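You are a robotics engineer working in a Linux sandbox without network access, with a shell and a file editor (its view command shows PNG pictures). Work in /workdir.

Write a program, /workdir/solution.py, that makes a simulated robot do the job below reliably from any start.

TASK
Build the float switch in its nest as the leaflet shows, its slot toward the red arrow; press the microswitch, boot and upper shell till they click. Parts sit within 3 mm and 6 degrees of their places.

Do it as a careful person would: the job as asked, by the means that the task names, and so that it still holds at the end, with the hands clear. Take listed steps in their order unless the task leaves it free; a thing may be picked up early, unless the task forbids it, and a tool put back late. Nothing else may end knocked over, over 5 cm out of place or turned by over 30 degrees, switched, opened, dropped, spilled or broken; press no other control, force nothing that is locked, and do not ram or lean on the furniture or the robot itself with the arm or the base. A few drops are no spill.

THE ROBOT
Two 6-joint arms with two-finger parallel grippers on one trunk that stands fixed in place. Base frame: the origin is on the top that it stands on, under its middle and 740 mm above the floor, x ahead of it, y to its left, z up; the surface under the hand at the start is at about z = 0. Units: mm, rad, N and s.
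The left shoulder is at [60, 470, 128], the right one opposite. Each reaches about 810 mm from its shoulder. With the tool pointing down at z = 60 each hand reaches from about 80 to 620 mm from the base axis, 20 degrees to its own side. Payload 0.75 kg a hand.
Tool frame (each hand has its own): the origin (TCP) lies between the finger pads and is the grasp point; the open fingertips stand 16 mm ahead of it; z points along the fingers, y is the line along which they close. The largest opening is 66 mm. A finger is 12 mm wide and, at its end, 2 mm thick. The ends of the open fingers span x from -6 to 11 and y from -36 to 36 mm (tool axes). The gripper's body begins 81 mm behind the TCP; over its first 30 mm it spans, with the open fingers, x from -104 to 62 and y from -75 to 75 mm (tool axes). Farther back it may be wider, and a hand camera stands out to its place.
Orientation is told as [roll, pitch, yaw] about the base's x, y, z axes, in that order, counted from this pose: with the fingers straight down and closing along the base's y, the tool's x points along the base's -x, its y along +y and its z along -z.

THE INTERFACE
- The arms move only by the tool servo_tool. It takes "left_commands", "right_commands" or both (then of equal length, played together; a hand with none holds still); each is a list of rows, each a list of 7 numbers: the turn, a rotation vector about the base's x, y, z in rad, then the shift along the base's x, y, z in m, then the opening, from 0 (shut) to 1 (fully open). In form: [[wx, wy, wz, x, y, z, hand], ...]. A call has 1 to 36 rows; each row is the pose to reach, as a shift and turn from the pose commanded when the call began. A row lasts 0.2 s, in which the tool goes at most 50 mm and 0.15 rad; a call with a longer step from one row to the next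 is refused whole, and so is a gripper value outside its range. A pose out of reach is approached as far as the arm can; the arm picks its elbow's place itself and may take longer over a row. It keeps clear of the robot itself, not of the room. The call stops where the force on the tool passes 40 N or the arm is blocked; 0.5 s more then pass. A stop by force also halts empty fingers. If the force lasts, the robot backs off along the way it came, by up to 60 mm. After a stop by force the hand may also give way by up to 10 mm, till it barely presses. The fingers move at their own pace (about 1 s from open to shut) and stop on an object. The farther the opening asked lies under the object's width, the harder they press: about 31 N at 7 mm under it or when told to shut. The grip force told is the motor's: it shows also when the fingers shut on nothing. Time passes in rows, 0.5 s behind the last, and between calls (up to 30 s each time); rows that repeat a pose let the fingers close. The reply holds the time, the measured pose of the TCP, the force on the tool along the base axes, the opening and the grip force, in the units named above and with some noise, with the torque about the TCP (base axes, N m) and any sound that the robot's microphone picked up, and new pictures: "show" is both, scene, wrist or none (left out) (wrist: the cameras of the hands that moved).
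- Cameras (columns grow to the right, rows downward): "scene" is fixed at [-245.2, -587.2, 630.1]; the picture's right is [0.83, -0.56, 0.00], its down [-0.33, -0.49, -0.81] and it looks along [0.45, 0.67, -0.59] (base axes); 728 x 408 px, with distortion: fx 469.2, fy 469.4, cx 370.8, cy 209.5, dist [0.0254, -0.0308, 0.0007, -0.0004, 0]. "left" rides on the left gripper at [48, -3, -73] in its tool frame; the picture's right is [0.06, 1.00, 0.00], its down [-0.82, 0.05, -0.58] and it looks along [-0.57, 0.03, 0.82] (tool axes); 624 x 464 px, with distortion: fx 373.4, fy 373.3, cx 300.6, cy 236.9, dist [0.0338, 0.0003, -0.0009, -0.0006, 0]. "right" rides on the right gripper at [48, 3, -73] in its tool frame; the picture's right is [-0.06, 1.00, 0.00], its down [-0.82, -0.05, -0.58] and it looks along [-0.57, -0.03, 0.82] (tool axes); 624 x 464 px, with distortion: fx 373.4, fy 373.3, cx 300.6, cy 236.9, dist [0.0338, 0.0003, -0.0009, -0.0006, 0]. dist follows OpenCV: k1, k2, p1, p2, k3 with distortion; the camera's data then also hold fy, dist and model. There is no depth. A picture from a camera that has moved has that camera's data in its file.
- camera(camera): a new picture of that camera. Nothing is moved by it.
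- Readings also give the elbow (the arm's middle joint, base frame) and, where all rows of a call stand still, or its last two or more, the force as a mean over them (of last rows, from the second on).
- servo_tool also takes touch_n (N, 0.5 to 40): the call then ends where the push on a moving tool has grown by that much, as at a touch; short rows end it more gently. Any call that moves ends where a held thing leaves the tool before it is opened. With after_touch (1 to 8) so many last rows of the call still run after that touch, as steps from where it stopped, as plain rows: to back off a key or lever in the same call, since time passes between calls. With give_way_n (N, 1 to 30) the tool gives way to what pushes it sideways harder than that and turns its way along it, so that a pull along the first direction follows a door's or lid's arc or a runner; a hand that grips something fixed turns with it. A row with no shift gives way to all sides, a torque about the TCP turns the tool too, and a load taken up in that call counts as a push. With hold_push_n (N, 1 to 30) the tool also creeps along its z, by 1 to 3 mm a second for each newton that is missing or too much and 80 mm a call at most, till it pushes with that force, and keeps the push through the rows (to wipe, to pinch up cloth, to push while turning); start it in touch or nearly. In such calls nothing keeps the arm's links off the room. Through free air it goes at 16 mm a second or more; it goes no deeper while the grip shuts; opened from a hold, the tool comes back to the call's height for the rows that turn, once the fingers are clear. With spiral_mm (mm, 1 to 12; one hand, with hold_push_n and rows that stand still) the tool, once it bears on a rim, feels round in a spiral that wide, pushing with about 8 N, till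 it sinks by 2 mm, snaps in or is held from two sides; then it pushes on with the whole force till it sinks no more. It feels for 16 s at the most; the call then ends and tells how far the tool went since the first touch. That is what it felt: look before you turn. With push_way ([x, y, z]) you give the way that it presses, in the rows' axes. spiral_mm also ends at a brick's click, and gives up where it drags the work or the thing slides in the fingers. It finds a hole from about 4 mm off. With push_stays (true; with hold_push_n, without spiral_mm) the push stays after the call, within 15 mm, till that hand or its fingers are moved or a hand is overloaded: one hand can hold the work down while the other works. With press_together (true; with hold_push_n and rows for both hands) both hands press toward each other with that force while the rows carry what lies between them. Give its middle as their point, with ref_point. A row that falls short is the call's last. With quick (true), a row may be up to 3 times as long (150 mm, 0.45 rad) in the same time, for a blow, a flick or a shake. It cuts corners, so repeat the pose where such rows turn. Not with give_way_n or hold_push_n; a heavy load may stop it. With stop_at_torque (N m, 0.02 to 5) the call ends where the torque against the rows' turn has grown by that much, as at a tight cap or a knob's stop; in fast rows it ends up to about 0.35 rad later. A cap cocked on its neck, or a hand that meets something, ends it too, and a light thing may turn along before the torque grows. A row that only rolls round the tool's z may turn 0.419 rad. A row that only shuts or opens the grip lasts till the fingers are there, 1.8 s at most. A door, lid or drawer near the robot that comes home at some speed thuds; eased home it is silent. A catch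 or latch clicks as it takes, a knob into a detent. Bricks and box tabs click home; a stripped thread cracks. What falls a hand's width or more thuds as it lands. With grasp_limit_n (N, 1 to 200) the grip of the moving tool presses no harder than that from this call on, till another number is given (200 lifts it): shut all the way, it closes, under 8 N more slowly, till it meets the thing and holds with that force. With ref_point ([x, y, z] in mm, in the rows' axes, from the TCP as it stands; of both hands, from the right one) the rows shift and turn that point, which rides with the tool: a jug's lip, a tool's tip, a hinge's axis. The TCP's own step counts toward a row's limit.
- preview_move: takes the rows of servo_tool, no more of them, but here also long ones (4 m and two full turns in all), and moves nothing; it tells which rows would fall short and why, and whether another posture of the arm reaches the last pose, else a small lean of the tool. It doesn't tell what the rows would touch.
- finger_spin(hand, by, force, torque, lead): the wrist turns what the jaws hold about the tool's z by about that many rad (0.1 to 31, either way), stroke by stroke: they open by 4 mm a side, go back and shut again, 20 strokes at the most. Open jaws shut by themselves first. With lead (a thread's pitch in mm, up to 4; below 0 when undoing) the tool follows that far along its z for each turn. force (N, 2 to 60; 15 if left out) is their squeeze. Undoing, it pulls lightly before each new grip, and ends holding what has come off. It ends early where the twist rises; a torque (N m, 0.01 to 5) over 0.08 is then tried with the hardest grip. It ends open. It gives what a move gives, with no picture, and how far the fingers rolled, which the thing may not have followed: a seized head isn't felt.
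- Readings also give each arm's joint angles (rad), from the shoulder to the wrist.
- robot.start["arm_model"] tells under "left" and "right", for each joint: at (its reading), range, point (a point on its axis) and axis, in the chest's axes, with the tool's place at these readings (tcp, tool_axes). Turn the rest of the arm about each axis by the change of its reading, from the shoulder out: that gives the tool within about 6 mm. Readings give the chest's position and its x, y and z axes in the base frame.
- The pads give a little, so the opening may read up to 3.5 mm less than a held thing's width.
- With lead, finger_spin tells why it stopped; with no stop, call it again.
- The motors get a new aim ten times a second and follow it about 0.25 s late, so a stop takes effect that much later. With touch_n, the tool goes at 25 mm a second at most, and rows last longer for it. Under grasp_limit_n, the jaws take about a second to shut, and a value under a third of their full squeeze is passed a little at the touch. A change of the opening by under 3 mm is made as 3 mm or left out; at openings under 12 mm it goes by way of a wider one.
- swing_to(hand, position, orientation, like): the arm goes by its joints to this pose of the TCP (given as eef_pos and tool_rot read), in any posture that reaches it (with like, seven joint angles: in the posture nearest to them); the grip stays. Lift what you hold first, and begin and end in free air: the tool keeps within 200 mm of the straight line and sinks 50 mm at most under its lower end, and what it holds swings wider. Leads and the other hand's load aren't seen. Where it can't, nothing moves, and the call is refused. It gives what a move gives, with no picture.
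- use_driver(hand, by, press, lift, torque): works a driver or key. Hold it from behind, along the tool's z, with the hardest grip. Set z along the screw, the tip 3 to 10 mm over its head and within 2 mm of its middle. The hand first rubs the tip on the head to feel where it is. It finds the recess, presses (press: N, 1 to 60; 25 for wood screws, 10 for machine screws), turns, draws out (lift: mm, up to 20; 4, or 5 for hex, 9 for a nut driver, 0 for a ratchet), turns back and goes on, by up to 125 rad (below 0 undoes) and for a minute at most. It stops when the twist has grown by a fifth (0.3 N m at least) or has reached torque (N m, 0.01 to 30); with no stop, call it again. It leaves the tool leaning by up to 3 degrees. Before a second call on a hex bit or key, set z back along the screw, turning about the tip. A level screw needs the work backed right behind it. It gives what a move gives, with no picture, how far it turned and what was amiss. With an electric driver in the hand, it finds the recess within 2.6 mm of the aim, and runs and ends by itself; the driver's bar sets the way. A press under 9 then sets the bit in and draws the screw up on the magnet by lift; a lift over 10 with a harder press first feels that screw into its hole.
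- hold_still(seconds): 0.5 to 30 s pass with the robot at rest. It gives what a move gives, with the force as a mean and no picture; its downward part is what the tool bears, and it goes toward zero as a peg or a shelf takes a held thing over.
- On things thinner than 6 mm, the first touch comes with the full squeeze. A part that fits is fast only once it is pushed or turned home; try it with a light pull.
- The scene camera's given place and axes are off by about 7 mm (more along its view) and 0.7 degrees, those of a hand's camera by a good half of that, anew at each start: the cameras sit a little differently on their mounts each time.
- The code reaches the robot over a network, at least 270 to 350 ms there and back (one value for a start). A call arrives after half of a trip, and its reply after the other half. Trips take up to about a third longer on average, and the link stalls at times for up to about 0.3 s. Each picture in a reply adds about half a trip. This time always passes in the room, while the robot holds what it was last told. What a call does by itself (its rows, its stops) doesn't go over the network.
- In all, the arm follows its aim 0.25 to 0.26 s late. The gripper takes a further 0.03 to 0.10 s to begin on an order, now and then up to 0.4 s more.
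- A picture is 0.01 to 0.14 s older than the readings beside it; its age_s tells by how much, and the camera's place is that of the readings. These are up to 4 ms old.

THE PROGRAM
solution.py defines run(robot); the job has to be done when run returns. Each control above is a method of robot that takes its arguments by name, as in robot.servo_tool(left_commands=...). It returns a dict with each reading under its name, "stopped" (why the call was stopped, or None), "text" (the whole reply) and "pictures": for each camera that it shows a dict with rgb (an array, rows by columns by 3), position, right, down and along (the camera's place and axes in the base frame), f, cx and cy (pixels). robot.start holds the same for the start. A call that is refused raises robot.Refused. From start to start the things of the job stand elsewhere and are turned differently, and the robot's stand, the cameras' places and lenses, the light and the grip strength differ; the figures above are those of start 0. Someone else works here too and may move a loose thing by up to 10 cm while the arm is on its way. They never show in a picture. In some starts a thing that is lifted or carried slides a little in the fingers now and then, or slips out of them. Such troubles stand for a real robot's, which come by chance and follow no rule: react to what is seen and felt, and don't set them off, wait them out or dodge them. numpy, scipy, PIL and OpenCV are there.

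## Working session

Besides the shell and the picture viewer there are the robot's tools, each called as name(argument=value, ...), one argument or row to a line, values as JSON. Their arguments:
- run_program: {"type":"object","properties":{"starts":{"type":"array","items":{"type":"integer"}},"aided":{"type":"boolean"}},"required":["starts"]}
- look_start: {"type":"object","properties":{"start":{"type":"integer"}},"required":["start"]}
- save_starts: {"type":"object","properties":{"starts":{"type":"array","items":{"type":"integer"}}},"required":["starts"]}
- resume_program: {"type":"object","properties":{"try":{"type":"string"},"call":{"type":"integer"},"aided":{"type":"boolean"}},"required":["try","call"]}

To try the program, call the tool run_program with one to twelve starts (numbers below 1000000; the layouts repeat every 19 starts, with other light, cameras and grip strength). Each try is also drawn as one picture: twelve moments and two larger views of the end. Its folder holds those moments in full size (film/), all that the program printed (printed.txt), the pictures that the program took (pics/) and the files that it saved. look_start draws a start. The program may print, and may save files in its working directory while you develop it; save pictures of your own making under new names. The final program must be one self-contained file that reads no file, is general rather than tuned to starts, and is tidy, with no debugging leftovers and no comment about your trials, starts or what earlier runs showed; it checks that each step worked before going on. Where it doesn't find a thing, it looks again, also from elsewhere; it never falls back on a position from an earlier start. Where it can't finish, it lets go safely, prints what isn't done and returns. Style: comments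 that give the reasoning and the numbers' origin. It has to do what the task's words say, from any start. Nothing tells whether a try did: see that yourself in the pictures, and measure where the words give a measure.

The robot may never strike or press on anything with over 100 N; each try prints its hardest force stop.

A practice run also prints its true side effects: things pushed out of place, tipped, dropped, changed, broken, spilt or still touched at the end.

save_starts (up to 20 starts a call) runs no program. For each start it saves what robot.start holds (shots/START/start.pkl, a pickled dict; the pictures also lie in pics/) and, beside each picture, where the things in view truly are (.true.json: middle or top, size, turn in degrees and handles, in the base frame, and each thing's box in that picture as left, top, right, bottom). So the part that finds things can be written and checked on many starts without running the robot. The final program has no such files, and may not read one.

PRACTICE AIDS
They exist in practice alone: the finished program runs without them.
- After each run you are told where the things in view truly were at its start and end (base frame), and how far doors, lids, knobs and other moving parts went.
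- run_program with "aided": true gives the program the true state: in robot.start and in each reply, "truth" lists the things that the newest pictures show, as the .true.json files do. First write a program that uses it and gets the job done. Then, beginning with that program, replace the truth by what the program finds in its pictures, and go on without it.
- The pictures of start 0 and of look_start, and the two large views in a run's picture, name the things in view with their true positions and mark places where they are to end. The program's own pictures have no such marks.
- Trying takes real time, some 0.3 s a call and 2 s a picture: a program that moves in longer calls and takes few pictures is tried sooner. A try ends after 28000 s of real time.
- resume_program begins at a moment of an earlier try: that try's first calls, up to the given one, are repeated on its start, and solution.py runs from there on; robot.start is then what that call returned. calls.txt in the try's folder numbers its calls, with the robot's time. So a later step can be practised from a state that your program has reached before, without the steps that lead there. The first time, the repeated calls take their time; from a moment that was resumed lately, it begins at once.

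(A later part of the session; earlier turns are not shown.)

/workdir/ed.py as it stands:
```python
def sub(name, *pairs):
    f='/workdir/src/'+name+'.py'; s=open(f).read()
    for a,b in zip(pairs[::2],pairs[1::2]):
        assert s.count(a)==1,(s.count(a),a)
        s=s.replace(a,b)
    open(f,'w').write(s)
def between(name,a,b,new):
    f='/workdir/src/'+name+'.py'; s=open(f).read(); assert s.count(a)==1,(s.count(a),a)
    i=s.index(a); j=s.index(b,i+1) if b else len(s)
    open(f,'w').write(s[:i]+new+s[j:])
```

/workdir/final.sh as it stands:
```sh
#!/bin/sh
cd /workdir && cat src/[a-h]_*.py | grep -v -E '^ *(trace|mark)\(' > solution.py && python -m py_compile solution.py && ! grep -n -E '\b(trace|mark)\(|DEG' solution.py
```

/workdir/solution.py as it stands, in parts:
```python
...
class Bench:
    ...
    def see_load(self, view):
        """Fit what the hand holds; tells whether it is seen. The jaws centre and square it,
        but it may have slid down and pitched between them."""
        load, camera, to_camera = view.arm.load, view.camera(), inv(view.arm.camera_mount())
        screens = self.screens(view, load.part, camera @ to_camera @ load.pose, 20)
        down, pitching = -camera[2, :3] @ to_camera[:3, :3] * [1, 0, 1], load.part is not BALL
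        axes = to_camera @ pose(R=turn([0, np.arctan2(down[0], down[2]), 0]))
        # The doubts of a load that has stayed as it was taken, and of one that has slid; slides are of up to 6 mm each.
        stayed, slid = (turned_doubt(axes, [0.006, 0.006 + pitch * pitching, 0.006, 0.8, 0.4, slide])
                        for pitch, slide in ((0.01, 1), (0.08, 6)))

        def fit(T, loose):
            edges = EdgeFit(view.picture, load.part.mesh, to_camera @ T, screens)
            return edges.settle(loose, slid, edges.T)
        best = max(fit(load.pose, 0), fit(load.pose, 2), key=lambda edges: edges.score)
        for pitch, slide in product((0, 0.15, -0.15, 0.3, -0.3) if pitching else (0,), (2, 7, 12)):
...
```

```bash
cd /workdir && python - <<E
from ed import *
sub('e_bench',"and of one that has slid; slides are of up to 6 mm each.","and of one that has slid; a slide is of some 6 mm.")
E
./final.sh; echo rc $?; wc -l solution.py; sed -n 1,480p solution.py
```

```text
rc 0
1953 solution.py
"""Builds the float switch in its nest, in the leaflet's order: lower shell, weight, cage, ball,
microswitch, boot, upper shell.

The arms' readings are some millimetres and degrees off, while the parts have half a millimetre of
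play in their pockets. So all is done by the hand cameras:

1. Both hands survey the table. Things are found by their colours and placed exactly by their edges.
2. All sightings go into one estimate of where the things are and how each arm's readings are off.
3. Each part is taken, put down on the way if it must be stood up or brought within better reach,
   lined up while the camera sees both it and its pocket, and pressed home.
4. Each step is checked by sight, by the jaws or by the click. After trouble the hand gets clear,
   the part is looked for anew, and the step is tried again.

Units are mm, rad and N. Poses are 4x4 matrices; a step is a rotation vector followed by a shift;
a doubt is a standard deviation or a covariance.
"""
from functools import lru_cache
from itertools import cycle, product

import cv2
import numpy as np
from numpy.linalg import inv, norm
from scipy.linalg import cho_factor, cho_solve
from scipy.spatial import ConvexHull, cKDTree

UP = np.array([0.0, 0.0, 1.0])


class Trouble(Exception):
    """A step went wrong in a way that looking and trying again may mend."""


class Moved(Trouble):
    """A part has been found elsewhere than the move was planned for."""


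class GiveUp(Exception):
    """The job can't be finished."""


# ---------------------------------------------------------------- poses

def turn(w):
    """The rotation matrix of a rotation vector."""
    return cv2.Rodrigues(np.array(w, float))[0]


def turn_of(R):
    """The rotation vector of a rotation matrix or pose."""
    return cv2.Rodrigues(np.array(R[:3, :3]))[0].ravel()


def pose(p=(0, 0, 0), R=np.eye(3)):
    T = np.eye(4)
    T[:3, :3], T[:3, 3] = R, p
    return T


def flat(x, y, z, yaw=0.0):
    """A level pose."""
    return pose((x, y, z), turn(UP * yaw))


def apply(T, points):
    return np.asarray(points, float) @ T[:3, :3].T + T[:3, 3]


def nudged(T, step):
    """T turned about its own origin by step[:3] and shifted by step[3:], both in the outer axes."""
    return pose(T[:3, 3] + step[3:], turn(step[:3]) @ T[:3, :3])


def step_to(goal, T):
    """The step for which nudged(T, step) is goal."""
    return np.concatenate([turn_of(goal[:3, :3] @ T[:3, :3].T), goal[:3, 3] - T[:3, 3]])


def raised(T, height):
    return pose(UP * height) @ T


def cross(a, b):
    """Like np.cross, which is slow on small arrays."""
    return a[..., [1, 2, 0]] * b[..., [2, 0, 1]] - a[..., [2, 0, 1]] * b[..., [1, 2, 0]]


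def squared_up(columns):
    """The rotation nearest to three axes that are given in rounded figures."""
    u, _, vt = np.linalg.svd(np.transpose(columns))
    return u @ vt


def hull(points):
    """The planes round some points, as rows of outward normal and offset."""
    return np.unique(ConvexHull(points).equations.round(3), axis=0)


def apart(a, b, lever):
    """How far two poses differ in mm, a turn counted at this lever."""
    return norm(step_to(a, b) * ([lever] * 3 + [1] * 3))


def turned_doubt(T, doubts):
    """The covariance of a step that has these standard deviations along T's own axes."""
    axes = np.kron(np.eye(2), T[:3, :3]) * doubts
    return axes @ axes.T


def ramp(x, zero, one):
    """A soft threshold: 0 at zero, 1 at one, and level beyond them."""
    return np.clip((x - zero) / (one - zero), 0, 1)


# ---------------------------------------------------------------- shapes

def rect(hx, hy, z, radius=0.0, corners=1, x=0.0, y=0.0):
    """A level rectangle by its half sizes, each corner rounded in so many points."""
    return np.array([[x + sx * (hx - radius) + radius * np.cos(a), y + sy * (hy - radius) + radius * np.sin(a), z]
                     for k, (sx, sy) in enumerate(((1, 1), (-1, 1), (-1, -1), (1, -1)))
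                     for a in np.linspace(0, np.pi / 2, corners) + k * np.pi / 2])


def circle(radius, z, corners=16, x=0.0, y=0.0):
    a = np.arange(corners) * 2 * np.pi / corners
    return np.c_[x + radius * np.cos(a), y + radius * np.sin(a), np.full(corners, z)]


def loft(colour, rings, capped=True):
    """The skin over a row of rings, as (colour, corners, faces). One ring gives a printed mark."""
    n, count = len(rings[0]), len(rings)
    faces = [[k * n + i, k * n + (i + 1) % n, (k + 1) * n + (i + 1) % n, (k + 1) * n + i]
             for k in range(count - 1) for i in range(n)]
    if capped:
        faces += [list(range((count - 1) * n, count * n))] + [list(range(n))[::-1]] * (count > 1)
    return colour, np.vstack(rings), faces


def block(colour, hx, hy, height, bevel=1.0):
    """A box by its half sizes, with all edges bevelled."""
    end, side = (hx - bevel, hy - bevel), (hx, hy)
    return loft(colour, [rect(*end, 0, 0.01, 2), rect(*side, bevel, bevel, 2),
                         rect(*side, height - bevel, bevel, 2), rect(*end, height, 0.01, 2)])


def beam(colour, axis, start, end, profile):
    """A prism along x (axis 0) or y (axis 1) with a profile of (sideways, z) points."""
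    ends = (start, end) if axis == 0 else (end, start)
    return loft(colour, [np.insert(np.array(profile, float), axis, at, axis=1) for at in ends])


def sphere(colour, radius, z):
    latitudes = np.linspace(0.15, np.pi - 0.15, 11)
    return loft(colour, [circle(radius * np.sin(a), z - radius * np.cos(a), 20) for a in latitudes])


def arrow(tip, base, half_width, z):
    """A printed red triangle that points along x."""
    return loft('red', [np.array([[tip, 0, z], [base, half_width, z], [base, -half_width, z]])])


class Mesh:
    """Coloured faces, and points strung along the edges between them."""

    def __init__(self, solids, spacing=1.5):
        self.faces, self.colours, self.normals, edges, base = [], [], [], {}, 0
        for colour, corners, faces in solids:
            for face in faces:
                rim = corners[face] - corners[face[0]]
                normal = cross(rim, np.roll(rim, -1, 0)).sum(0)
                face = [base + i for i in face]
                self.faces.append(face)
                self.colours.append(colour)
                self.normals.append(normal / norm(normal))
                for a, b in zip(face, face[1:] + face[:1]):
                    edges.setdefault((min(a, b), max(a, b)), []).append(self.normals[-1])
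            base += len(corners)
        self.corners, self.normals = np.vstack([solid[1] for solid in solids]), np.array(self.normals)
        self.middles = np.array([self.corners[face].mean(0) for face in self.faces])
        self.triangles = np.array([[f[0], f[i], f[i + 1]] for f in self.faces for i in range(1, len(f) - 1)])
        rows = []
        for (a, b), sides in edges.items():
            span = self.corners[b] - self.corners[a]
            count = int(norm(span) / spacing + 0.6)
            # The facets of a rounded surface (under 33 degrees apart) show only in the outline.
            sharp = len(sides) == 1 or sides[0] @ sides[1] < np.cos(np.radians(33))
            rows += [[*(self.corners[a] + span * (i + 0.5) / count), *(span / norm(span)), *sides[0], *sides[-1], sharp]
                     for i in range(count)]
        self.points, self.ways, self.left, self.right, sharp = np.split(np.array(rows), [3, 6, 9, 12], axis=1)
        self.sharp = sharp[:, 0] > 0

    def skin(self, spacing):
        """Points all over the faces and edges, about spacing mm apart."""
        a, b, c = self.corners[self.triangles].transpose(1, 0, 2)
        areas, random = norm(cross(b - a, c - a), axis=1) / 2, np.random.default_rng(0)
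        pick = random.choice(len(areas), int(3 * areas.sum() / spacing ** 2), p=areas / areas.sum())
        shares = random.dirichlet((1, 1, 1), len(pick))
        inner = (shares[:, :, None] * self.corners[self.triangles[pick]]).sum(1)
        points = np.vstack([self.corners, self.points, inner])
        return points[np.unique(np.round(points / spacing), axis=0, return_index=True)[1]]

    def front(self, T):
        """The triangles that face a camera in whose frame the mesh has the pose T."""
        triangles = apply(T, self.corners)[self.triangles]
        return triangles[np.linalg.det(triangles) < -1e-3]

    def edges_seen(self, T, screens=()):
        """Points and directions (own frame) of the edges that show, and whether each lies on an outline."""
        to_eye = inv(T)[:3, 3] - self.points
        left, right = (to_eye * self.left).sum(1) > 0, (to_eye * self.right).sum(1) > 0
        pick = np.flatnonzero((left != right) | (self.sharp & left))
        pick = pick[~hidden(apply(T, self.points[pick]), np.concatenate([self.front(T), *screens]))]
        return self.points[pick], self.ways[pick], (left != right)[pick]


def hidden(points, triangles):
    """Which points lie behind a triangle, seen from the origin; by 0.4 mm, so that no face hides its own edge."""
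    to_shares = inv(triangles.transpose(0, 2, 1)).astype(np.float32)
    nearer = (points * (1 - 0.4 / norm(points, axis=1))[:, None]).astype(np.float32).T
    a, b, c = (to_shares[:, k] @ nearer for k in range(3))
    return ((np.minimum(np.minimum(a, b), c) > 1e-5) & (a + b + c > 1)).any(0)


# ---------------------------------------------------------------- the parts
# Sizes are in mm, from fitting these shapes to close-up pictures. Each part's origin is the
# middle of its underside; x points to the cable end. The nest's origin is the top of its plate.

def nest_shape():
    """Plate, frame, arrow, brass ring and four bolts."""
    def frame(out, z):
        return rect(55.5 + out, 29.5 + out, z)
    ring = [circle(r, z, 20, -74.45) for r, z in ((9.6, 0), (9.6, 4.6), (5.4, 4.6), (5.4, 0))]
    bolts = [loft(None, [circle(5.65, z, 6, x, y) for z in (0, 4.7)]) for x in (-74, 74) for y in (-46.95, 46.95)]
    return [loft('pale', [rect(83.4, 56.4, -8), rect(83.4, 56.4, 0)]),
            loft('dull', [frame(8, 0), frame(8, 5.5), frame(2, 5.5), frame(0, 3.6), frame(0, 0)], False),
            arrow(82, 65, 13.7, 0.05), loft('yellow', ring, False)] + bolts


def lower_shape():
    """A tray (its wall as inset and height) with an arrow on the floor, and gabled ribs that form the pockets."""
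    def rib(axis, start, end, at):
        gable = (-1.32, 4.1), (1.32, 4.1), (1.32, 8.9), (0, 10.85), (-1.32, 8.9)
        return beam('yellow', axis, start, end, [(at + aside, z) for aside, z in gable])
    wall = (2, 0), (0, 3.4), (0, 9), (3.4, 9), (3.4, 13.8), (4.64, 15), (6.67, 15), (6.67, 4.1)
    tray = loft('yellow', [rect(55 - i, 29 - i, z, 7.1 - i if i < 5 else 3.85, 5) for i, z in wall])
    across = [rib(1, -22.3, 22.3, x) for x in (-27.72, 14.75, 30.22)]
    along = [rib(0, start, end, side * y) for side in (1, -1)
             for start, end, y in ((-48.3, -27.72, 19.75), (-27.72, 30.22, 15.73), (30.22, 48.3, 11.74))]
    return [tray, arrow(4, -16, 9, 4.15)] + across + along


def cage_shape():
    """Floor and sides end inside the walls they meet, as the corners between them hardly show."""
    end = [(17.1, 0), (19.5, 0), (19.5, 22), (17.1, 22)]
    side = [(10.2, 0), (14, 0), (14, CAGE_SIDE), (11.9, CAGE_SIDE), (10.2, 13.8)]
    walls = [beam('pale', axis, -half, half, [(sign * at, z) for at, z in profile][::sign])
             for axis, half, profile in ((1, 14, end), (0, 18, side)) for sign in (1, -1)]
    return [loft('pale', [rect(18, 12.5, CAGE_FLOOR)])] + walls


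def switch_shape():
    """Upright, with the terminals on top and the red button on its +x side."""
    terminals = [loft('brass', [rect(0.4, 2.5, z, x=-2.35, y=y) for z in (20, 25)]) for y in (-9.1, 0, 9.1)]
    lever, button = [rect(2.5, 4.1, z, x=3.6) for z in (19.8, 20.5)], [rect(0.55, 4, z, x=6.45) for z in (11, 17)]
    return [block('dull', 6, 14, 20), loft('red', lever), loft('red', button)] + terminals


def boot_shape():
    """A block with a tapering sleeve and a stub of cable along x."""
    def spindle(colour, profile):
        return loft(colour, [circle(r, x)[:, [2, 0, 1]] + [0, 0, 11] for r, x in profile])
    sleeve = (6, 8), (6, 15.5), (5.6, 16.3), (5.7, 19.65), (4.4, 26.65), (3.2, 28.1)
    return [block('blue', 8, 10, 22), spindle('blue', sleeve), spindle('dull', [(2.7, 28.1), (2.7, 33.8)])]


def upper_shape():
    """A rounded lid with a blue label and an arrow."""
    fillet = [(6.9 - 6.9 * np.cos(a), 24.1 + 6.9 * np.sin(a)) for a in np.linspace(0, np.pi / 2, 5)]
    return [loft('yellow', [rect(55 - i, 29 - i, z, max(7.3 - i, 1), 5) for i, z in [(0, 0)] + fillet]),
            loft('label', [rect(31, 15, 31.05, 6, 5, x=-6)]), arrow(44, 31, 9, 31.05)]


def finger_shape(opening, back=-23.0):
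    """Both fingers in the tool's frame: wedges that widen evenly from the tip to z = back."""
    tip, widening = np.array([-1.6, 8.4, -0.1, 1.45]), np.array([-14.6, 7.5, 4.1, 19.25]) / 39.8

    def section(z, side):
        x0, x1, y0, y1 = tip + widening * (TIP[2] - z)
        return np.array([[x, side * (y + opening / 2), z] for x, y in ((x1, y1), (x0, y1), (x0, y0), (x1, y0))])[::side]
    return [loft(None, [section(back, side), section(TIP[2], side)]) for side in (1, -1)]


class Part:
    def __init__(self, name, solids, size, colour, grip=0.0, place=np.eye(4), alike=False, clicks=False):
        self.name, self.mesh = name, Mesh(solids, 1.0 if size[0] < 50 else 2.0)
        self.size = np.array(size, float)  # of the body, without cable or terminals
        self.colour = colour               # the one that says where a search for it is worth while
        self.grip = grip                   # height of the fingertips on it: just clear of what it is set into
        self.place = place                 # in the lower shell's frame, and that one's in the nest's
        self.alike = alike                 # the same after half a turn
        self.clicks = clicks               # when it is pressed home
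        self.look = self.mesh              # what its colours are matched with
        self.feet = self.mesh.corners      # what it may rest on
        self.tones = {'dull' if name in ('steel', 'pale', 'glint') else name for name in self.mesh.colours if name}
        self.middle = UP * size[2] / 2
        self.reach = norm(self.mesh.corners[:, :2], axis=1).max()
        self.skin, self.hull = self.mesh.skin(max(2.5, self.reach / 25)), hull(self.mesh.corners)


TIP = np.array([3.4, 0.0, 16.8])   # the middle of the fingertips in the tool's frame
HALF_TURN = pose(R=turn(UP * np.pi))
NEST_TOP = 8.0                     # the nest's plate, over the table
FLOOR = 4.1                        # the lower shell's, over its underside
CAGE_FLOOR, CAGE_SIDE = 3.0, 16.7  # over the cage's underside

# The places are the middles of the lower shell's pockets. As in the leaflet, both shells' arrows point to the
# nest's, the weight lies at the far end, the microswitch's button faces the ball and the cable leaves by the slot.
NEST = Part('nest', nest_shape(), (167, 113, 0), 'red')
LOWER = Part('lower shell', lower_shape(), (110, 58, 15), 'yellow', 5.8)
WEIGHT = Part('weight', [block('steel', 9, 18, 24)], (18, 36, 24), 'steel', 13.5, flat(-38.5, 0, FLOOR), alike=True)
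CAGE = Part('cage', cage_shape(), (39, 28, 22), 'pale', 9.5, flat(-6.5, 0, FLOOR), alike=True)
BALL = Part('ball', [sphere('glint', 9.55, 9.5)], (19, 19, 19), 'glint', 6.5, flat(-6.5, 0, FLOOR + CAGE_FLOOR), alike=True)
SWITCH = Part('microswitch', switch_shape(), (12, 28, 20), 'dull', 9.5, flat(22.5, 0, FLOOR, np.pi), clicks=True)
BOOT = Part('boot', boot_shape(), (16, 20, 22), 'blue', 10.5, flat(40, 0, FLOOR), clicks=True)
UPPER = Part('upper shell', upper_shape(), (110, 58, 31), 'yellow', 11.0, flat(0, 0, 9), clicks=True)
ORDER = [LOWER, WEIGHT, CAGE, BALL, SWITCH, BOOT, UPPER]

SWITCH.feet = SWITCH.feet[SWITCH.feet[:, 0] < 6.5]  # the button gives way under it
# The ball's rim mirrors what it lies on and so hardly shows; the half of its picture that mirrors the room does.
BALL.look = Mesh([loft(None, [circle(10, 8)]), sphere('glint', 6.6, 13)])
# The leaflet's origin is the middle of its front foot; it leans away along x. Its place is found only
# to about 15 mm, so the hand keeps clear of a larger one.
LEAFLET = Part('leaflet', [beam('pale', 1, -210, 210, [(0, 0), (193, 0), (193, 265)])], (193, 420, 265), 'pale')
LEAFLET.skin = LEAFLET.skin * [1, 1.1, 1] - ramp(LEAFLET.skin[:, 2:], 0, 50) * [20, 0, 0]


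# ---------------------------------------------------------------- pictures

class Picture:
    """One hand-camera picture: its lens, its colours, and where the fingers cover it."""

    def __init__(self, data):
        self.focal, self.centre = np.array([data['f'], data.get('fy', data['f'])]), np.array([data['cx'], data['cy']])
        self.lens = np.array(data.get('dist', np.zeros(5)), float)
        self.rgb = np.asarray(data['rgb'])
        self.size = np.array(self.rgb.shape[1::-1])
        self.covered = np.zeros(self.rgb.shape[:2], np.uint8)

    def project(self, points):
        """The pixels of points in the camera's frame, by OpenCV's lens model."""
        k1, k2, p1, p2, k3 = self.lens
        x, y = (points[..., k] / np.maximum(points[..., 2], 1) for k in (0, 1))
        r2 = np.minimum(x * x + y * y, 2)
        scale = 1 + r2 * (k1 + r2 * (k2 + r2 * k3))
        return np.stack([x * scale + 2 * p1 * x * y + p2 * (r2 + 2 * x * x),
                         y * scale + 2 * p2 * x * y + p1 * (r2 + 2 * y * y)], -1) * self.focal + self.centre

    def paint(self, mask, mesh, T, margin):
        """Add a mesh's silhouette, widened by margin pixels, to a mask."""
        shape = np.zeros_like(mask)
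        triangles = mesh.front(T)
        for triangle in self.project(triangles[triangles[..., 2].min(1) > 5]):
            cv2.fillConvexPoly(shape, np.round(triangle).astype(np.int32), 1)
        mask |= cv2.dilate(shape, np.ones((2 * margin + 1,) * 2))

    def usable(self, pixels, mask=None):
        """Which pixels lie in the picture and outside the mask (if none is given: the fingers)."""
        inside = ((pixels > 2) & (pixels < self.size - 3)).all(-1)
        u, v = np.moveaxis(np.clip(np.round(pixels), 0, self.size - 1).astype(int), -1, 0)
        return inside & ((self.covered if mask is None else mask)[v, u] == 0)

    @lru_cache(2)
    def lab(self):
        """The picture in Lab colours, blurred just enough to take out the grain."""
        return cv2.cvtColor(cv2.GaussianBlur(self.rgb.astype(np.float32) / 255, (0, 0), 0.7), cv2.COLOR_RGB2Lab)

    def tones(self):
        """Greenness, warmth and brightness as log ratios, to which light and colour cast only add."""
        red, green, blue = cv2.split(np.log(cv2.GaussianBlur(self.rgb.astype(np.float32), (0, 0), 0.9) + 8))
        return np.dstack([green - (red + blue) / 2, red - blue, (red + green + blue) / 3])

    def table_tone(self):
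        """The tones of the green table top, which serve as white balance; None if under a tenth shows it."""
        tones = self.tones()[::3, ::3].reshape(-1, 3)
        green = tones[(tones[:, 0] > 0.1) & (abs(tones[:, 1]) < 0.35) & (tones[:, 2] > 4.2)]
        return np.median(green, 0) if len(green) > 0.1 * len(tones) else None

    def colours(self, table_tone):
        """How far (0 to 1) each pixel has each colour. Against the table, grey things are 0.2 less green and
        0.1 warmer, and the hand's shadow is up to 0.6 darker. Glare leaves yellow only 0.35 warmer and blue
        only 0.1 colder and 0.3 less green; the upper shell's blue label it may turn quite white."""
        green, warm, bright = cv2.split(self.tones() - table_tone)
        greenish, black = ramp(green, -0.13, -0.07), ramp(bright, -0.5, -0.8) * ramp(abs(warm), 0.6, 0.4)
        table = greenish * ramp(abs(warm), 0.35, 0.2) * ramp(bright, -0.9, -0.7)
        grey, hot = (1 - greenish) * ramp(abs(warm - 0.1), 0.45, 0.3), ramp(warm + 0.4 * green, 0.24, 0.42)
        red, blue = hot * ramp(green, -0.25, -0.4), ramp(warm + 1.5 * green, -0.38, -0.54)
        dull, white = np.maximum(grey, black), grey * ramp(bright, -0.1, 0.1)
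        # The ball mirrors the room: it has contrast in all directions, where an edge has it in one.
        across, down = (cv2.Sobel(bright, -1, *order) / 8 for order in ((1, 0), (0, 1)))
        xx, xy, yy = (cv2.GaussianBlur(square, (0, 0), 3) for square in (across ** 2, across * down, down ** 2))
        busy = np.sqrt(np.maximum((xx + yy) / 2 - np.hypot((xx - yy) / 2, xy), 0)) * dull
        return dict(table=table, red=red, blue=blue, yellow=hot - red, steel=grey, pale=grey * (1 - black), dull=dull,
                    brass=np.maximum(hot - red, grey * ramp(bright, 0, 0.2)), label=np.maximum(blue, white),
                    busy=busy, glint=np.minimum(dull, ramp(busy, 0.008, 0.02)))


def sample(image, pixels):
    pixels = pixels.astype(np.float32)
    return cv2.remap(image, pixels[..., 0], pixels[..., 1], cv2.INTER_LINEAR, borderMode=cv2.BORDER_REPLICATE)


class EdgeFit:
    """Fits a mesh's pose T in the camera's frame to the edges in a picture. share tells how much of the mesh
    is neither hidden by the screens (triangles) nor masked, score how much of that lies on contrast."""

    def __init__(self, picture, mesh, T, screens=(), mask=None):
        self.picture, self.T = picture, T
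        points, ways, outline = mesh.edges_seen(T, screens)
        keep = picture.usable(picture.project(apply(T, points)), mask) & (apply(T, points)[:, 2] > 15)
        self.points, self.ways, self.outline = points[keep], ways[keep], outline[keep]
        self.share = keep.sum() / max(len(mesh.edges_seen(T)[0]), 1)
        self.score = 0.0

    def profiles(self, reach):
        """The contrast across each edge point, in half-pixel steps out to reach pixels."""
        points = apply(self.T, self.points)
        pixels = self.picture.project(points)
        along = self.picture.project(points + 0.2 * self.ways @ self.T[:3, :3].T) - pixels
        along /= norm(along, axis=1, keepdims=True) + 1e-9
        across = along[:, ::-1] * [-1, 1]
        steps = np.arange(-2 * reach - 1, 2 * reach + 2) / 2
        line = pixels[:, None] + steps[:, None] * across[:, None]
        tones = sum(sample(self.picture.lab(), line + k * along[:, None]) for k in (-1.3, 0, 1.3)) / 3
        return points, across, norm(tones[:, 2:] - tones[:, :-2], axis=2)

    def slide(self, reach):
        """Try every shift in the picture up to reach pixels and take the one that puts most edges on
        contrast. That keeps the fine fit from settling on a neighbouring, parallel edge."""
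        span = int(1.5 * reach) + 2
        points, across, contrast = self.profiles(span)
        shifts = np.mgrid[-reach:reach + 1, -reach:reach + 1].reshape(2, -1).T
        shifts = shifts[norm(shifts, axis=1) <= reach]
        # The root counts a faint edge nearly as much as a glaring one.
        columns = np.round(2 * (across @ shifts.T + span)).astype(int)
        gain = np.take_along_axis(np.sqrt(np.minimum(contrast, 12)), columns, 1)
        best = shifts[np.argmax(gain.mean(0) * (1 - 0.08 * (norm(shifts, axis=1) / reach) ** 2))]
        self.T = nudged(self.T, np.r_[0, 0, 0, best / self.picture.focal * points[:, 2].mean(), 0])

    def refine(self, prior, doubt, widths=(3, 2, 1.5, 1, 1)):
        """Robust Gauss-Newton steps toward the edges within so many pixels, held to the prior pose by
        the covariance doubt. Leaves what the edges alone tell in .weight and .pull."""
        stiffness = inv(doubt)
        for width in widths:
            reach = int(2.5 * width) + 2
            points, across, contrast = self.profiles(reach)
            before, here, after = contrast[:, :-2], contrast[:, 1:-1], contrast[:, 2:]
            steps = np.arange(1 - 2 * reach, 2 * reach) / 2
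            # Grain makes contrasts of about 1; from 5 on it is surely an edge. A parabola gives the peak's exact place.
            peaks = (here >= after) & (here > before) & (here > 1.2)
            appeal = peaks * np.sqrt(here) * np.exp(-steps ** 2 / (2 * width ** 2))
            best = np.arange(len(points)), appeal.argmax(1)
            offset = steps[best[1]] + 0.25 * (before - after)[best] / np.minimum((before - 2 * here + after)[best], -1e-6)
            trust = (appeal[best] > 0) * np.minimum(here[best] / 5, 1)
            offset *= trust > 0
            slope = across * self.picture.focal / points[:, 2:]
            slope = np.c_[slope, -(slope * points[:, :2]).sum(1) / points[:, 2]]
            J, rest = np.c_[cross(points - self.T[:3, 3], slope), slope], offset
            for _ in range(4):
                # Points on one edge err together, so each counts as if it were 1.5 pixels unsure.
                weights = trust / (1 + (rest / (0.6 * width)) ** 2) / max(1.5, width) ** 2
                self.weight, pull = (J.T * weights) @ J, J.T @ (weights * offset)
                step = np.linalg.solve(self.weight + stiffness, pull + stiffness @ step_to(prior, self.T))
                rest = offset - J @ step
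            self.T, self.pull = nudged(self.T, step), pull - self.weight @ step
        # A crease between two faces of one colour shows only in some light.
        self.score = float(np.average(trust * np.exp(-rest ** 2 / 2), weights=np.where(self.outline, 1, 0.35)))
        return self

    def verdict(self):
        """What the edges alone tell: a step from the fitted pose, and its covariance."""
        doubt = inv(self.weight + np.diag(np.repeat([0.3, 30], 3) ** -2))
```

run_program(
  starts=[59,60,61,62,63,64,65,66,67,68,69,70],
)

```text
start 59: the program ran to its end; ended at 626 s after 187 calls; force stops 0; side effects: none; picture: runs/023_start59/film.png
truly, at the start (base frame, mm): lower float shell middle [163.0, 131.0, 8.0], turned 163.0 degrees; ballast weight middle [331.0, 133.0, 12.0], turned 69.0 degrees; ball cage middle [384.0, -2.0, 11.0], turned 170.0 degrees; steel ball middle [387.0, 108.0, 10.0], turned 152.0 degrees; microswitch middle [203.0, -174.0, 6.0], turned -58.0 degrees; cable boot middle [334.0, -78.0, 11.0], turned 28.0 degrees; upper float shell middle [151.0, -15.0, 16.0], turned 141.0 degrees; float switch leaflet middle [597.0, 36.0, 133.0], turned -97.0 degrees
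truly, at the end (base frame, mm): lower float shell middle [290.0, 20.0, 16.0], turned -90.0 degrees; ballast weight middle [289.0, 60.0, 24.0], turned 90.0 degrees; ball cage middle [290.0, 27.0, 23.0], turned 91.0 degrees; steel ball middle [289.0, 26.0, 25.0], turned 63.0 degrees; microswitch middle [290.0, -2.0, 22.0], turned -90.0 degrees; cable boot middle [290.0, -30.0, 23.0], turned -90.0 degrees; upper float shell middle [290.0, 20.0, 33.0], turned -90.0 degrees
Trying again: the weight is not to be seen where it was.
The float switch is built.

start 60: the program ran to its end; ended at 703 s after 214 calls; force stops 0; side effects: none; picture: runs/023_start60/film.png
truly, at the start (base frame, mm): lower float shell middle [186.0, 217.0, 8.0], turned -5.0 degrees; ballast weight middle [343.0, 218.0, 12.0], turned 102.0 degrees; ball cage middle [292.0, -98.0, 11.0], turned -76.0 degrees; steel ball middle [390.0, 95.0, 10.0], turned 155.0 degrees; microswitch middle [201.0, -254.0, 6.0], turned -25.0 degrees; cable boot middle [161.0, 110.0, 11.0], turned -155.0 degrees; upper float shell middle [129.0, -140.0, 16.0], turned 23.0 degrees; float switch leaflet middle [555.0, 128.0, 133.0], turned -91.0 degrees
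truly, at the end (base frame, mm): lower float shell middle [291.0, 71.0, 16.0], turned -90.0 degrees; ballast weight middle [290.0, 109.0, 24.0], turned 90.0 degrees; ball cage middle [291.0, 77.0, 23.0], turned -90.0 degrees; steel ball middle [290.0, 80.0, 25.0], turned -118.0 degrees; microswitch middle [291.0, 48.0, 22.0], turned -90.0 degrees; cable boot middle [291.0, 21.0, 23.0], turned -90.0 degrees; upper float shell middle [291.0, 71.0, 33.0], turned -90.0 degrees; float switch leaflet middle [555.0, 128.0, 133.0], turned -91.0 degrees
The float switch is built.

start 61: the program ran to its end; ended at 754 s after 236 calls; force stops 0; side effects: none; picture: runs/023_start61/film.png
truly, at the start (base frame, mm): lower float shell middle [123.0, 303.0, 8.0], turned 132.0 degrees; ballast weight middle [159.0, 69.0, 12.0], turned -96.0 degrees; ball cage middle [101.0, 14.0, 11.0], turned -25.0 degrees; steel ball middle [112.0, 119.0, 10.0], turned -90.0 degrees; microswitch middle [297.0, 172.0, 6.0], turned -12.0 degrees; cable boot middle [305.0, -72.0, 11.0], turned 11.0 degrees; upper float shell middle [136.0, -179.0, 16.0], turned -126.0 degrees; float switch leaflet middle [463.0, 142.0, 133.0], turned -94.0 degrees
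truly, at the end (base frame, mm): lower float shell middle [240.0, 70.0, 16.0], turned -90.0 degrees; ballast weight middle [239.0, 109.0, 24.0], turned -90.0 degrees; ball cage middle [240.0, 77.0, 23.0], turned -90.0 degrees; steel ball middle [239.0, 76.0, 25.0], turned 179.0 degrees; microswitch middle [240.0, 48.0, 22.0], turned -90.0 degrees; cable boot middle [240.0, 20.0, 23.0], turned -90.0 degrees; upper float shell middle [240.0, 70.0, 33.0], turned -90.0 degrees; float switch leaflet middle [463.0, 142.0, 133.0], turned -94.0 degrees
The float switch is built.

start 62: the program ran to its end; ended at 586 s after 181 calls; force stops 0; side effects: none; picture: runs/023_start62/film.png
truly, at the start (base frame, mm): lower float shell middle [295.0, 279.0, 8.0], turned -170.0 degrees; ballast weight middle [374.0, 136.0, 12.0], turned -28.0 degrees; ball cage middle [214.0, 91.0, 11.0], turned -31.0 degrees; steel ball middle [386.0, 7.0, 10.0], turned -131.0 degrees; microswitch middle [338.0, -135.0, 6.0], turned 36.0 degrees; cable boot middle [159.0, -56.0, 11.0], turned -161.0 degrees; upper float shell middle [310.0, -263.0, 16.0], turned -174.0 degrees; float switch leaflet middle [588.0, -107.0, 133.0], turned -78.0 degrees
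truly, at the end (base frame, mm): lower float shell middle [291.0, -29.0, 16.0], turned -90.0 degrees; ballast weight middle [291.0, 9.0, 24.0], turned -90.0 degrees; ball cage middle [290.0, -22.0, 23.0], turned -90.0 degrees; steel ball middle [291.0, -22.0, 25.0], turned -40.0 degrees; microswitch middle [291.0, -52.0, 22.0], turned -90.0 degrees; cable boot middle [290.0, -79.0, 23.0], turned -90.0 degrees; upper float shell middle [291.0, -29.0, 33.0], turned -90.0 degrees
The float switch is built.

start 63: the program ran to its end; ended at 640 s after 198 calls; force stops 0; side effects: none; picture: runs/023_start63/film.png
truly, at the start (base frame, mm): lower float shell middle [348.0, 206.0, 8.0], turned -123.0 degrees; ballast weight middle [305.0, 331.0, 12.0], turned -49.0 degrees; ball cage middle [363.0, 34.0, 11.0], turned -113.0 degrees; steel ball middle [64.0, 123.0, 10.0], turned 35.0 degrees; microswitch middle [101.0, -39.0, 6.0], turned -109.0 degrees; cable boot middle [384.0, -25.0, 11.0], turned -14.0 degrees; upper float shell middle [265.0, -179.0, 16.0], turned -170.0 degrees; float switch leaflet middle [535.0, 4.0, 133.0], turned -87.0 degrees
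truly, at the end (base frame, mm): lower float shell middle [240.0, 70.0, 16.0], turned -90.0 degrees; ballast weight middle [240.0, 109.0, 24.0], turned -90.0 degrees; ball cage middle [241.0, 77.0, 23.0], turned -90.0 degrees; steel ball middle [241.0, 78.0, 25.0], turned -55.0 degrees; microswitch middle [240.0, 48.0, 22.0], turned -90.0 degrees; cable boot middle [240.0, 20.0, 23.0], turned -90.0 degrees; upper float shell middle [240.0, 70.0, 33.0], turned -90.0 degrees
The float switch is built.

start 64: the program ran to its end; ended at 593 s after 196 calls; force stops 0; side effects: none; picture: runs/023_start64/film.png
truly, at the start (base frame, mm): lower float shell middle [290.0, 196.0, 8.0], turned -32.0 degrees; ballast weight middle [133.0, 75.0, 12.0], turned 165.0 degrees; ball cage middle [398.0, -122.0, 11.0], turned 40.0 degrees; steel ball middle [172.0, 18.0, 10.0], turned 2.0 degrees; microswitch middle [309.0, -178.0, 6.0], turned 96.0 degrees; cable boot middle [341.0, -285.0, 11.0], turned -140.0 degrees; float switch leaflet middle [572.0, -145.0, 133.0], turned -85.0 degrees
truly, at the end (base frame, mm): lower float shell middle [290.0, -80.0, 16.0], turned -90.0 degrees; ballast weight middle [289.0, -41.0, 24.0], turned 90.0 degrees; microswitch middle [290.0, -103.0, 22.0], turned -90.0 degrees; cable boot middle [290.0, -130.0, 23.0], turned -90.0 degrees; upper float shell middle [290.0, -80.0, 33.0], turned -90.0 degrees; float switch leaflet middle [572.0, -145.0, 133.0], turned -85.0 degrees
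The float switch is built.

start 65: the program ran to its end; ended at 1536 s after 405 calls; force stops 0; side effects: none; picture: runs/023_start65/film.png
truly, at the start (base frame, mm): lower float shell middle [42.0, 141.0, 8.0], turned 5.0 degrees; ballast weight middle [294.0, 206.0, 12.0], turned -115.0 degrees; ball cage middle [186.0, 86.0, 11.0], turned 4.0 degrees; steel ball middle [84.0, 14.0, 10.0], turned 72.0 degrees; microswitch middle [310.0, 66.0, 6.0], turned -160.0 degrees; cable boot middle [270.0, -236.0, 11.0], turned -159.0 degrees; upper float shell middle [120.0, -204.0, 16.0], turned 109.0 degrees; float switch leaflet middle [486.0, 42.0, 133.0], turned -78.0 degrees
truly, at the end (base frame, mm): lower float shell middle [105.0, -17.0, 12.0], turned 62.0 degrees; ballast weight middle [54.0, 38.0, 12.0], turned 155.0 degrees; ball cage middle [188.0, 87.0, 11.0], turned 3.0 degrees; steel ball middle [241.0, 478.0, 10.0], turned -115.0 degrees; microswitch middle [310.0, 66.0, 6.0], turned -160.0 degrees; cable boot middle [270.0, -236.0, 11.0], turned -159.0 degrees; upper float shell middle [120.0, -204.0, 16.0], turned 109.0 degrees; float switch leaflet middle [486.0, 42.0, 133.0], turned -78.0 degrees
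Trying again: the lower shell does not go home.
Trying again: the lower shell does not go home.
Trying again: the lower shell does not go home.
Trying again: the lower shell does not go home.
Trying again: the weight is not to be seen in its place.
The weight is not to be seen.
Trying again: no hand can take the weight.
The weight is not to be seen.
Trying again: the ball is not to be seen where it was.
Trying again: the ball lies elsewhere than was thought.
Trying again: the ball is not to be seen where it was.
Trying again: the ball is not to be seen where it was.
Trying again: the ball is not to be seen where it was.
Trying again: the ball is not to be seen where it was.
Trying again: the ball is not to be seen where it was.
Trying again: the ball lies elsewhere than was thought.
Trying again: the ball is not to be seen where it was.
Trying again: the ball is not to be seen where it was.
Trying again: the ball is not to be seen where it was.
Not done, as the ball was not found. Still to go in: weight, cage, ball, microswitch, boot, upper shell.

start 66: the program ran to its end; ended at 621 s after 195 calls; force stops 0; side effects: none; picture: runs/023_start66/film.png
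truly, at the start (base frame, mm): lower float shell middle [145.0, 45.0, 8.0], turned -118.0 degrees; ballast weight middle [376.0, 31.0, 12.0], turned -86.0 degrees; ball cage middle [214.0, 262.0, 11.0], turned 88.0 degrees; steel ball middle [300.0, 192.0, 10.0], turned -111.0 degrees; microswitch middle [346.0, 191.0, 6.0], turned 77.0 degrees; cable boot middle [99.0, -68.0, 11.0], turned 42.0 degrees; upper float shell middle [184.0, -235.0, 16.0], turned 151.0 degrees; float switch leaflet middle [587.0, -62.0, 133.0], turned -96.0 degrees
truly, at the end (base frame, mm): lower float shell middle [290.0, 21.0, 16.0], turned -90.0 degrees; ballast weight middle [290.0, 59.0, 24.0], turned -90.0 degrees; ball cage middle [289.0, 28.0, 23.0], turned 90.0 degrees; steel ball middle [290.0, 27.0, 25.0], turned 159.0 degrees; microswitch middle [290.0, -2.0, 22.0], turned -90.0 degrees; cable boot middle [290.0, -29.0, 23.0], turned -90.0 degrees; upper float shell middle [290.0, 21.0, 33.0], turned -90.0 degrees
The float switch is built.

start 67: the program ran to its end; ended at 605 s after 183 calls; force stops 0; side effects: none; picture: runs/023_start67/film.png
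truly, at the start (base frame, mm): lower float shell middle [207.0, 284.0, 8.0], turned -179.0 degrees; ballast weight middle [267.0, 185.0, 12.0], turned -66.0 degrees; ball cage middle [346.0, 153.0, 11.0], turned 79.0 degrees; steel ball middle [388.0, 37.0, 10.0], turned 15.0 degrees; microswitch middle [287.0, -148.0, 6.0], turned 18.0 degrees; cable boot middle [250.0, -235.0, 11.0], turned 112.0 degrees; upper float shell middle [360.0, -155.0, 16.0], turned -84.0 degrees; float switch leaflet middle [532.0, -81.0, 133.0], turned -93.0 degrees
truly, at the end (base frame, mm): lower float shell middle [289.0, 19.0, 16.0], turned -90.0 degrees; ballast weight middle [289.0, 58.0, 24.0], turned -90.0 degrees; ball cage middle [289.0, 26.0, 23.0], turned -90.0 degrees; steel ball middle [288.0, 26.0, 25.0], turned 105.0 degrees; microswitch middle [289.0, -3.0, 22.0], turned -90.0 degrees; cable boot middle [289.0, -31.0, 23.0], turned -90.0 degrees; upper float shell middle [289.0, 19.0, 33.0], turned -90.0 degrees; float switch leaflet middle [532.0, -81.0, 133.0], turned -93.0 degrees
The float switch is built.

start 68: the program ran to its end; ended at 867 s after 272 calls; force stops 0; side effects: none; picture: runs/023_start68/film.png
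truly, at the start (base frame, mm): lower float shell middle [340.0, -69.0, 8.0], turned 88.0 degrees; ballast weight middle [198.0, 7.0, 12.0], turned 65.0 degrees; ball cage middle [271.0, 161.0, 11.0], turned -5.0 degrees; steel ball middle [255.0, -90.0, 18.0], turned -41.0 degrees; microswitch middle [145.0, -157.0, 6.0], turned 176.0 degrees; cable boot middle [230.0, -302.0, 11.0], turned -107.0 degrees; upper float shell middle [10.0, -135.0, 16.0], turned -96.0 degrees; float switch leaflet middle [534.0, -91.0, 133.0], turned -100.0 degrees
truly, at the end (base frame, mm): lower float shell middle [240.0, -130.0, 16.0], turned -90.0 degrees; ballast weight middle [240.0, -92.0, 24.0], turned 90.0 degrees; ball cage middle [241.0, -124.0, 23.0], turned 90.0 degrees; steel ball middle [240.0, -124.0, 25.0], turned 79.0 degrees; microswitch middle [240.0, -153.0, 22.0], turned -90.0 degrees; cable boot middle [240.0, -180.0, 23.0], turned -90.0 degrees; upper float shell middle [240.0, -130.0, 33.0], turned -90.0 degrees; float switch leaflet middle [534.0, -91.0, 133.0], turned -100.0 degrees
Trying again: the lower shell lies elsewhere than was thought.
Trying again: the right arm stopped short: stopped in row 13 (right hand): the held thing left the tool; the commanded pose is now the measured one.
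Trying again: the right arm stopped short: stopped in row 30 (right hand): the held thing left the tool; the commanded pose is now the measured one.
The float switch is built.

start 69: the program ran to its end; ended at 669 s after 204 calls; force stops 0; side effects: none; picture: runs/023_start69/film.png
truly, at the start (base frame, mm): lower float shell middle [282.0, 369.0, 8.0], turned -102.0 degrees; ballast weight middle [367.0, 237.0, 12.0], turned 157.0 degrees; ball cage middle [384.0, -17.0, 11.0], turned -72.0 degrees; steel ball middle [400.0, 305.0, 10.0], turned 92.0 degrees; microswitch middle [214.0, 31.0, 6.0], turned -135.0 degrees; cable boot middle [189.0, -27.0, 11.0], turned -143.0 degrees; upper float shell middle [195.0, -125.0, 16.0], turned -69.0 degrees; float switch leaflet middle [585.0, 138.0, 133.0], turned -96.0 degrees
truly, at the end (base frame, mm): lower float shell middle [290.0, 70.0, 16.0], turned -90.0 degrees; ballast weight middle [290.0, 109.0, 24.0], turned 90.0 degrees; ball cage middle [289.0, 77.0, 23.0], turned 90.0 degrees; steel ball middle [289.0, 77.0, 25.0], turned 2.0 degrees; microswitch middle [290.0, 48.0, 22.0], turned -90.0 degrees; cable boot middle [290.0, 20.0, 23.0], turned -90.0 degrees; upper float shell middle [290.0, 70.0, 33.0], turned -90.0 degrees; float switch leaflet middle [585.0, 138.0, 133.0], turned -96.0 degrees
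Trying again: the upper shell lies elsewhere than was thought.
Trying again: the upper shell lies elsewhere than was thought.
The float switch is built.

start 70: the program ran to its end; ended at 712 s after 223 calls; force stops 0; side effects: none; picture: runs/023_start70/film.png
truly, at the start (base frame, mm): lower float shell middle [248.0, 84.0, 8.0], turned -90.0 degrees; ballast weight middle [314.0, 61.0, 12.0], turned 101.0 degrees; ball cage middle [87.0, 54.0, 11.0], turned 55.0 degrees; steel ball middle [253.0, 102.0, 14.0], turned 179.0 degrees; microswitch middle [211.0, -194.0, 6.0], turned -108.0 degrees; cable boot middle [266.0, -245.0, 11.0], turned 17.0 degrees; upper float shell middle [115.0, -125.0, 16.0], turned 31.0 degrees; float switch leaflet middle [509.0, -82.0, 133.0], turned -72.0 degrees
truly, at the end (base frame, mm): lower float shell middle [290.0, -81.0, 16.0], turned -90.0 degrees; ball cage middle [290.0, -75.0, 23.0], turned 90.0 degrees; steel ball middle [290.0, -75.0, 25.0], turned -148.0 degrees; cable boot middle [290.0, -131.0, 23.0], turned -90.0 degrees; upper float shell middle [290.0, -81.0, 33.0], turned -90.0 degrees; float switch leaflet middle [509.0, -82.0, 133.0], turned -72.0 degrees
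Trying again: the lower shell lies elsewhere than was thought.
The float switch is built.
```

View /workdir/runs/023_start65/film.png

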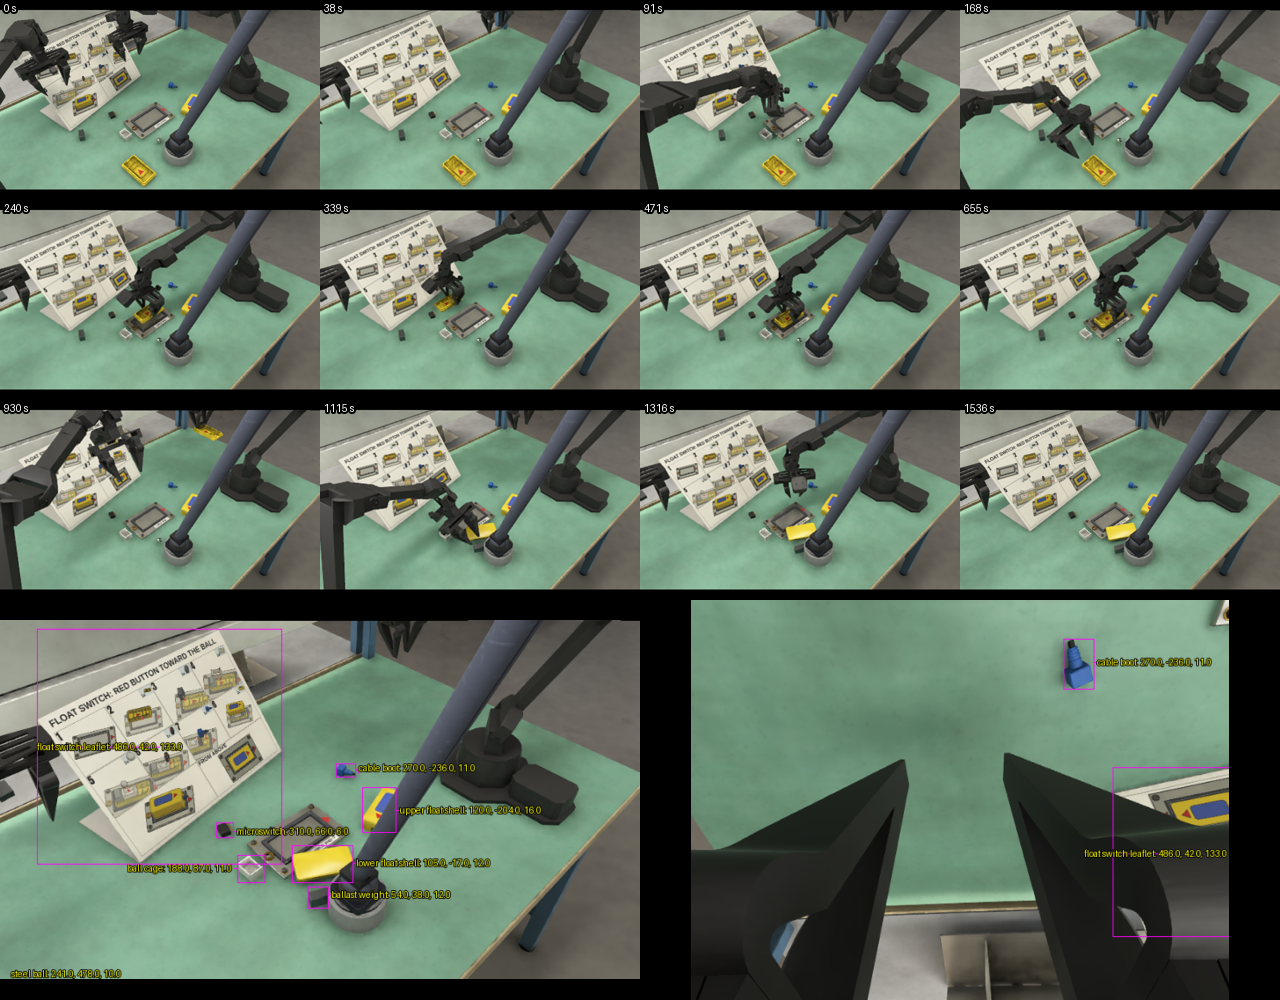

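```bash
cd /workdir; cp solution.py tmp/solution_023.py; ls runs/023_start65 runs/023_start65/film; ls runs/023_start65/pics | wc -l; head -120 runs/023_start65/calls.txt | cut -c1-220
```

```text
runs/023_start65:
calls.txt
film
film.png
pics
printed.txt
solution.py

runs/023_start65/film:
00_0s.png
01_38s.png
02_91s.png
03_168s.png
04_240s.png
05_339s.png
06_471s.png
07_655s.png
08_930s.png
09_1115s.png
10_1316s.png
11_1536s.png
522
1 1.6 s swing_to
2 3.6 s swing_to
3 5.4 s servo_tool
4 7.4 s servo_tool
5 9.3 s servo_tool
6 11.1 s servo_tool
7 14.0 s servo_tool
8 16.2 s servo_tool
9 18.6 s servo_tool
10 20.9 s servo_tool
11 24.4 s servo_tool
12 26.8 s servo_tool
13 29.3 s servo_tool
14 31.5 s servo_tool
15 35.8 s servo_tool
16 38.5 s servo_tool
17 40.8 s servo_tool
18 43.0 s servo_tool
19 45.3 s servo_tool
20 48.8 s servo_tool
21 51.3 s servo_tool
22 53.9 s servo_tool
23 56.1 s servo_tool
24 60.4 s servo_tool
25 71.1 s servo_tool
26 75.5 s servo_tool
27 79.8 s servo_tool
28 82.2 s servo_tool
29 90.7 s servo_tool
30 92.0 s servo_tool
31 97.8 s servo_tool
32 102.8 s servo_tool
33 107.3 s servo_tool
34 111.7 s servo_tool
35 114.6 s servo_tool
36 123.0 s servo_tool
37 124.2 s servo_tool
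38 129.8 s servo_tool
39 167.9 s servo_tool
40 170.3 s servo_tool
41 173.6 s servo_tool
42 175.9 s servo_tool
43 178.2 s servo_tool
44 179.7 s servo_tool
45 182.6 s servo_tool
46 191.1 s servo_tool
47 194.0 s servo_tool
48 196.5 s servo_tool
49 197.8 s servo_tool
50 199.2 s servo_tool
51 202.4 s servo_tool
52 208.9 s servo_tool
53 214.4 s servo_tool
54 217.7 s servo_tool
55 220.3 s servo_tool
56 222.7 s servo_tool
57 224.3 s servo_tool
58 227.2 s servo_tool
59 235.5 s servo_tool
60 238.0 s servo_tool
61 240.0 s servo_tool
62 243.2 s servo_tool
63 245.5 s servo_tool
64 247.7 s servo_tool
65 249.7 s servo_tool
66 251.7 s servo_tool
67 254.9 s servo_tool
68 258.4 s servo_tool
69 260.7 s servo_tool
70 264.2 s servo_tool
71 266.5 s servo_tool
72 268.0 s servo_tool
73 269.5 s servo_tool
74 271.6 s servo_tool
75 273.9 s servo_tool
76 276.0 s servo_tool
77 278.0 s servo_tool
78 280.0 s servo_tool
79 283.1 s servo_tool
80 286.6 s servo_tool
81 288.7 s servo_tool
82 292.2 s servo_tool
83 294.3 s servo_tool
84 295.8 s servo_tool
85 297.3 s servo_tool
86 300.8 s servo_tool
87 305.0 s servo_tool
88 307.7 s servo_tool
89 310.3 s servo_tool
90 311.6 s servo_tool
91 313.1 s servo_tool
92 316.2 s servo_tool
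93 322.4 s servo_tool
94 331.3 s servo_tool
95 334.6 s servo_tool
96 337.1 s servo_tool
97 339.4 s servo_tool
98 341.0 s servo_tool
99 344.0 s servo_tool
100 348.1 s servo_tool
101 350.2 s servo_tool
102 353.4 s servo_tool
103 355.6 s servo_tool
104 358.7 s servo_tool
105 360.2 s servo_tool
106 361.4 s servo_tool
107 363.7 s servo_tool
108 365.9 s servo_tool
109 368.1 s servo_tool
110 371.5 s servo_tool
111 373.0 s servo_tool
112 374.3 s servo_tool
113 377.8 s servo_tool
114 381.9 s servo_tool
115 384.7 s servo_tool
116 387.0 s servo_tool
117 388.4 s servo_tool
118 389.9 s servo_tool
119 393.0 s servo_tool
120 399.1 s servo_tool
```

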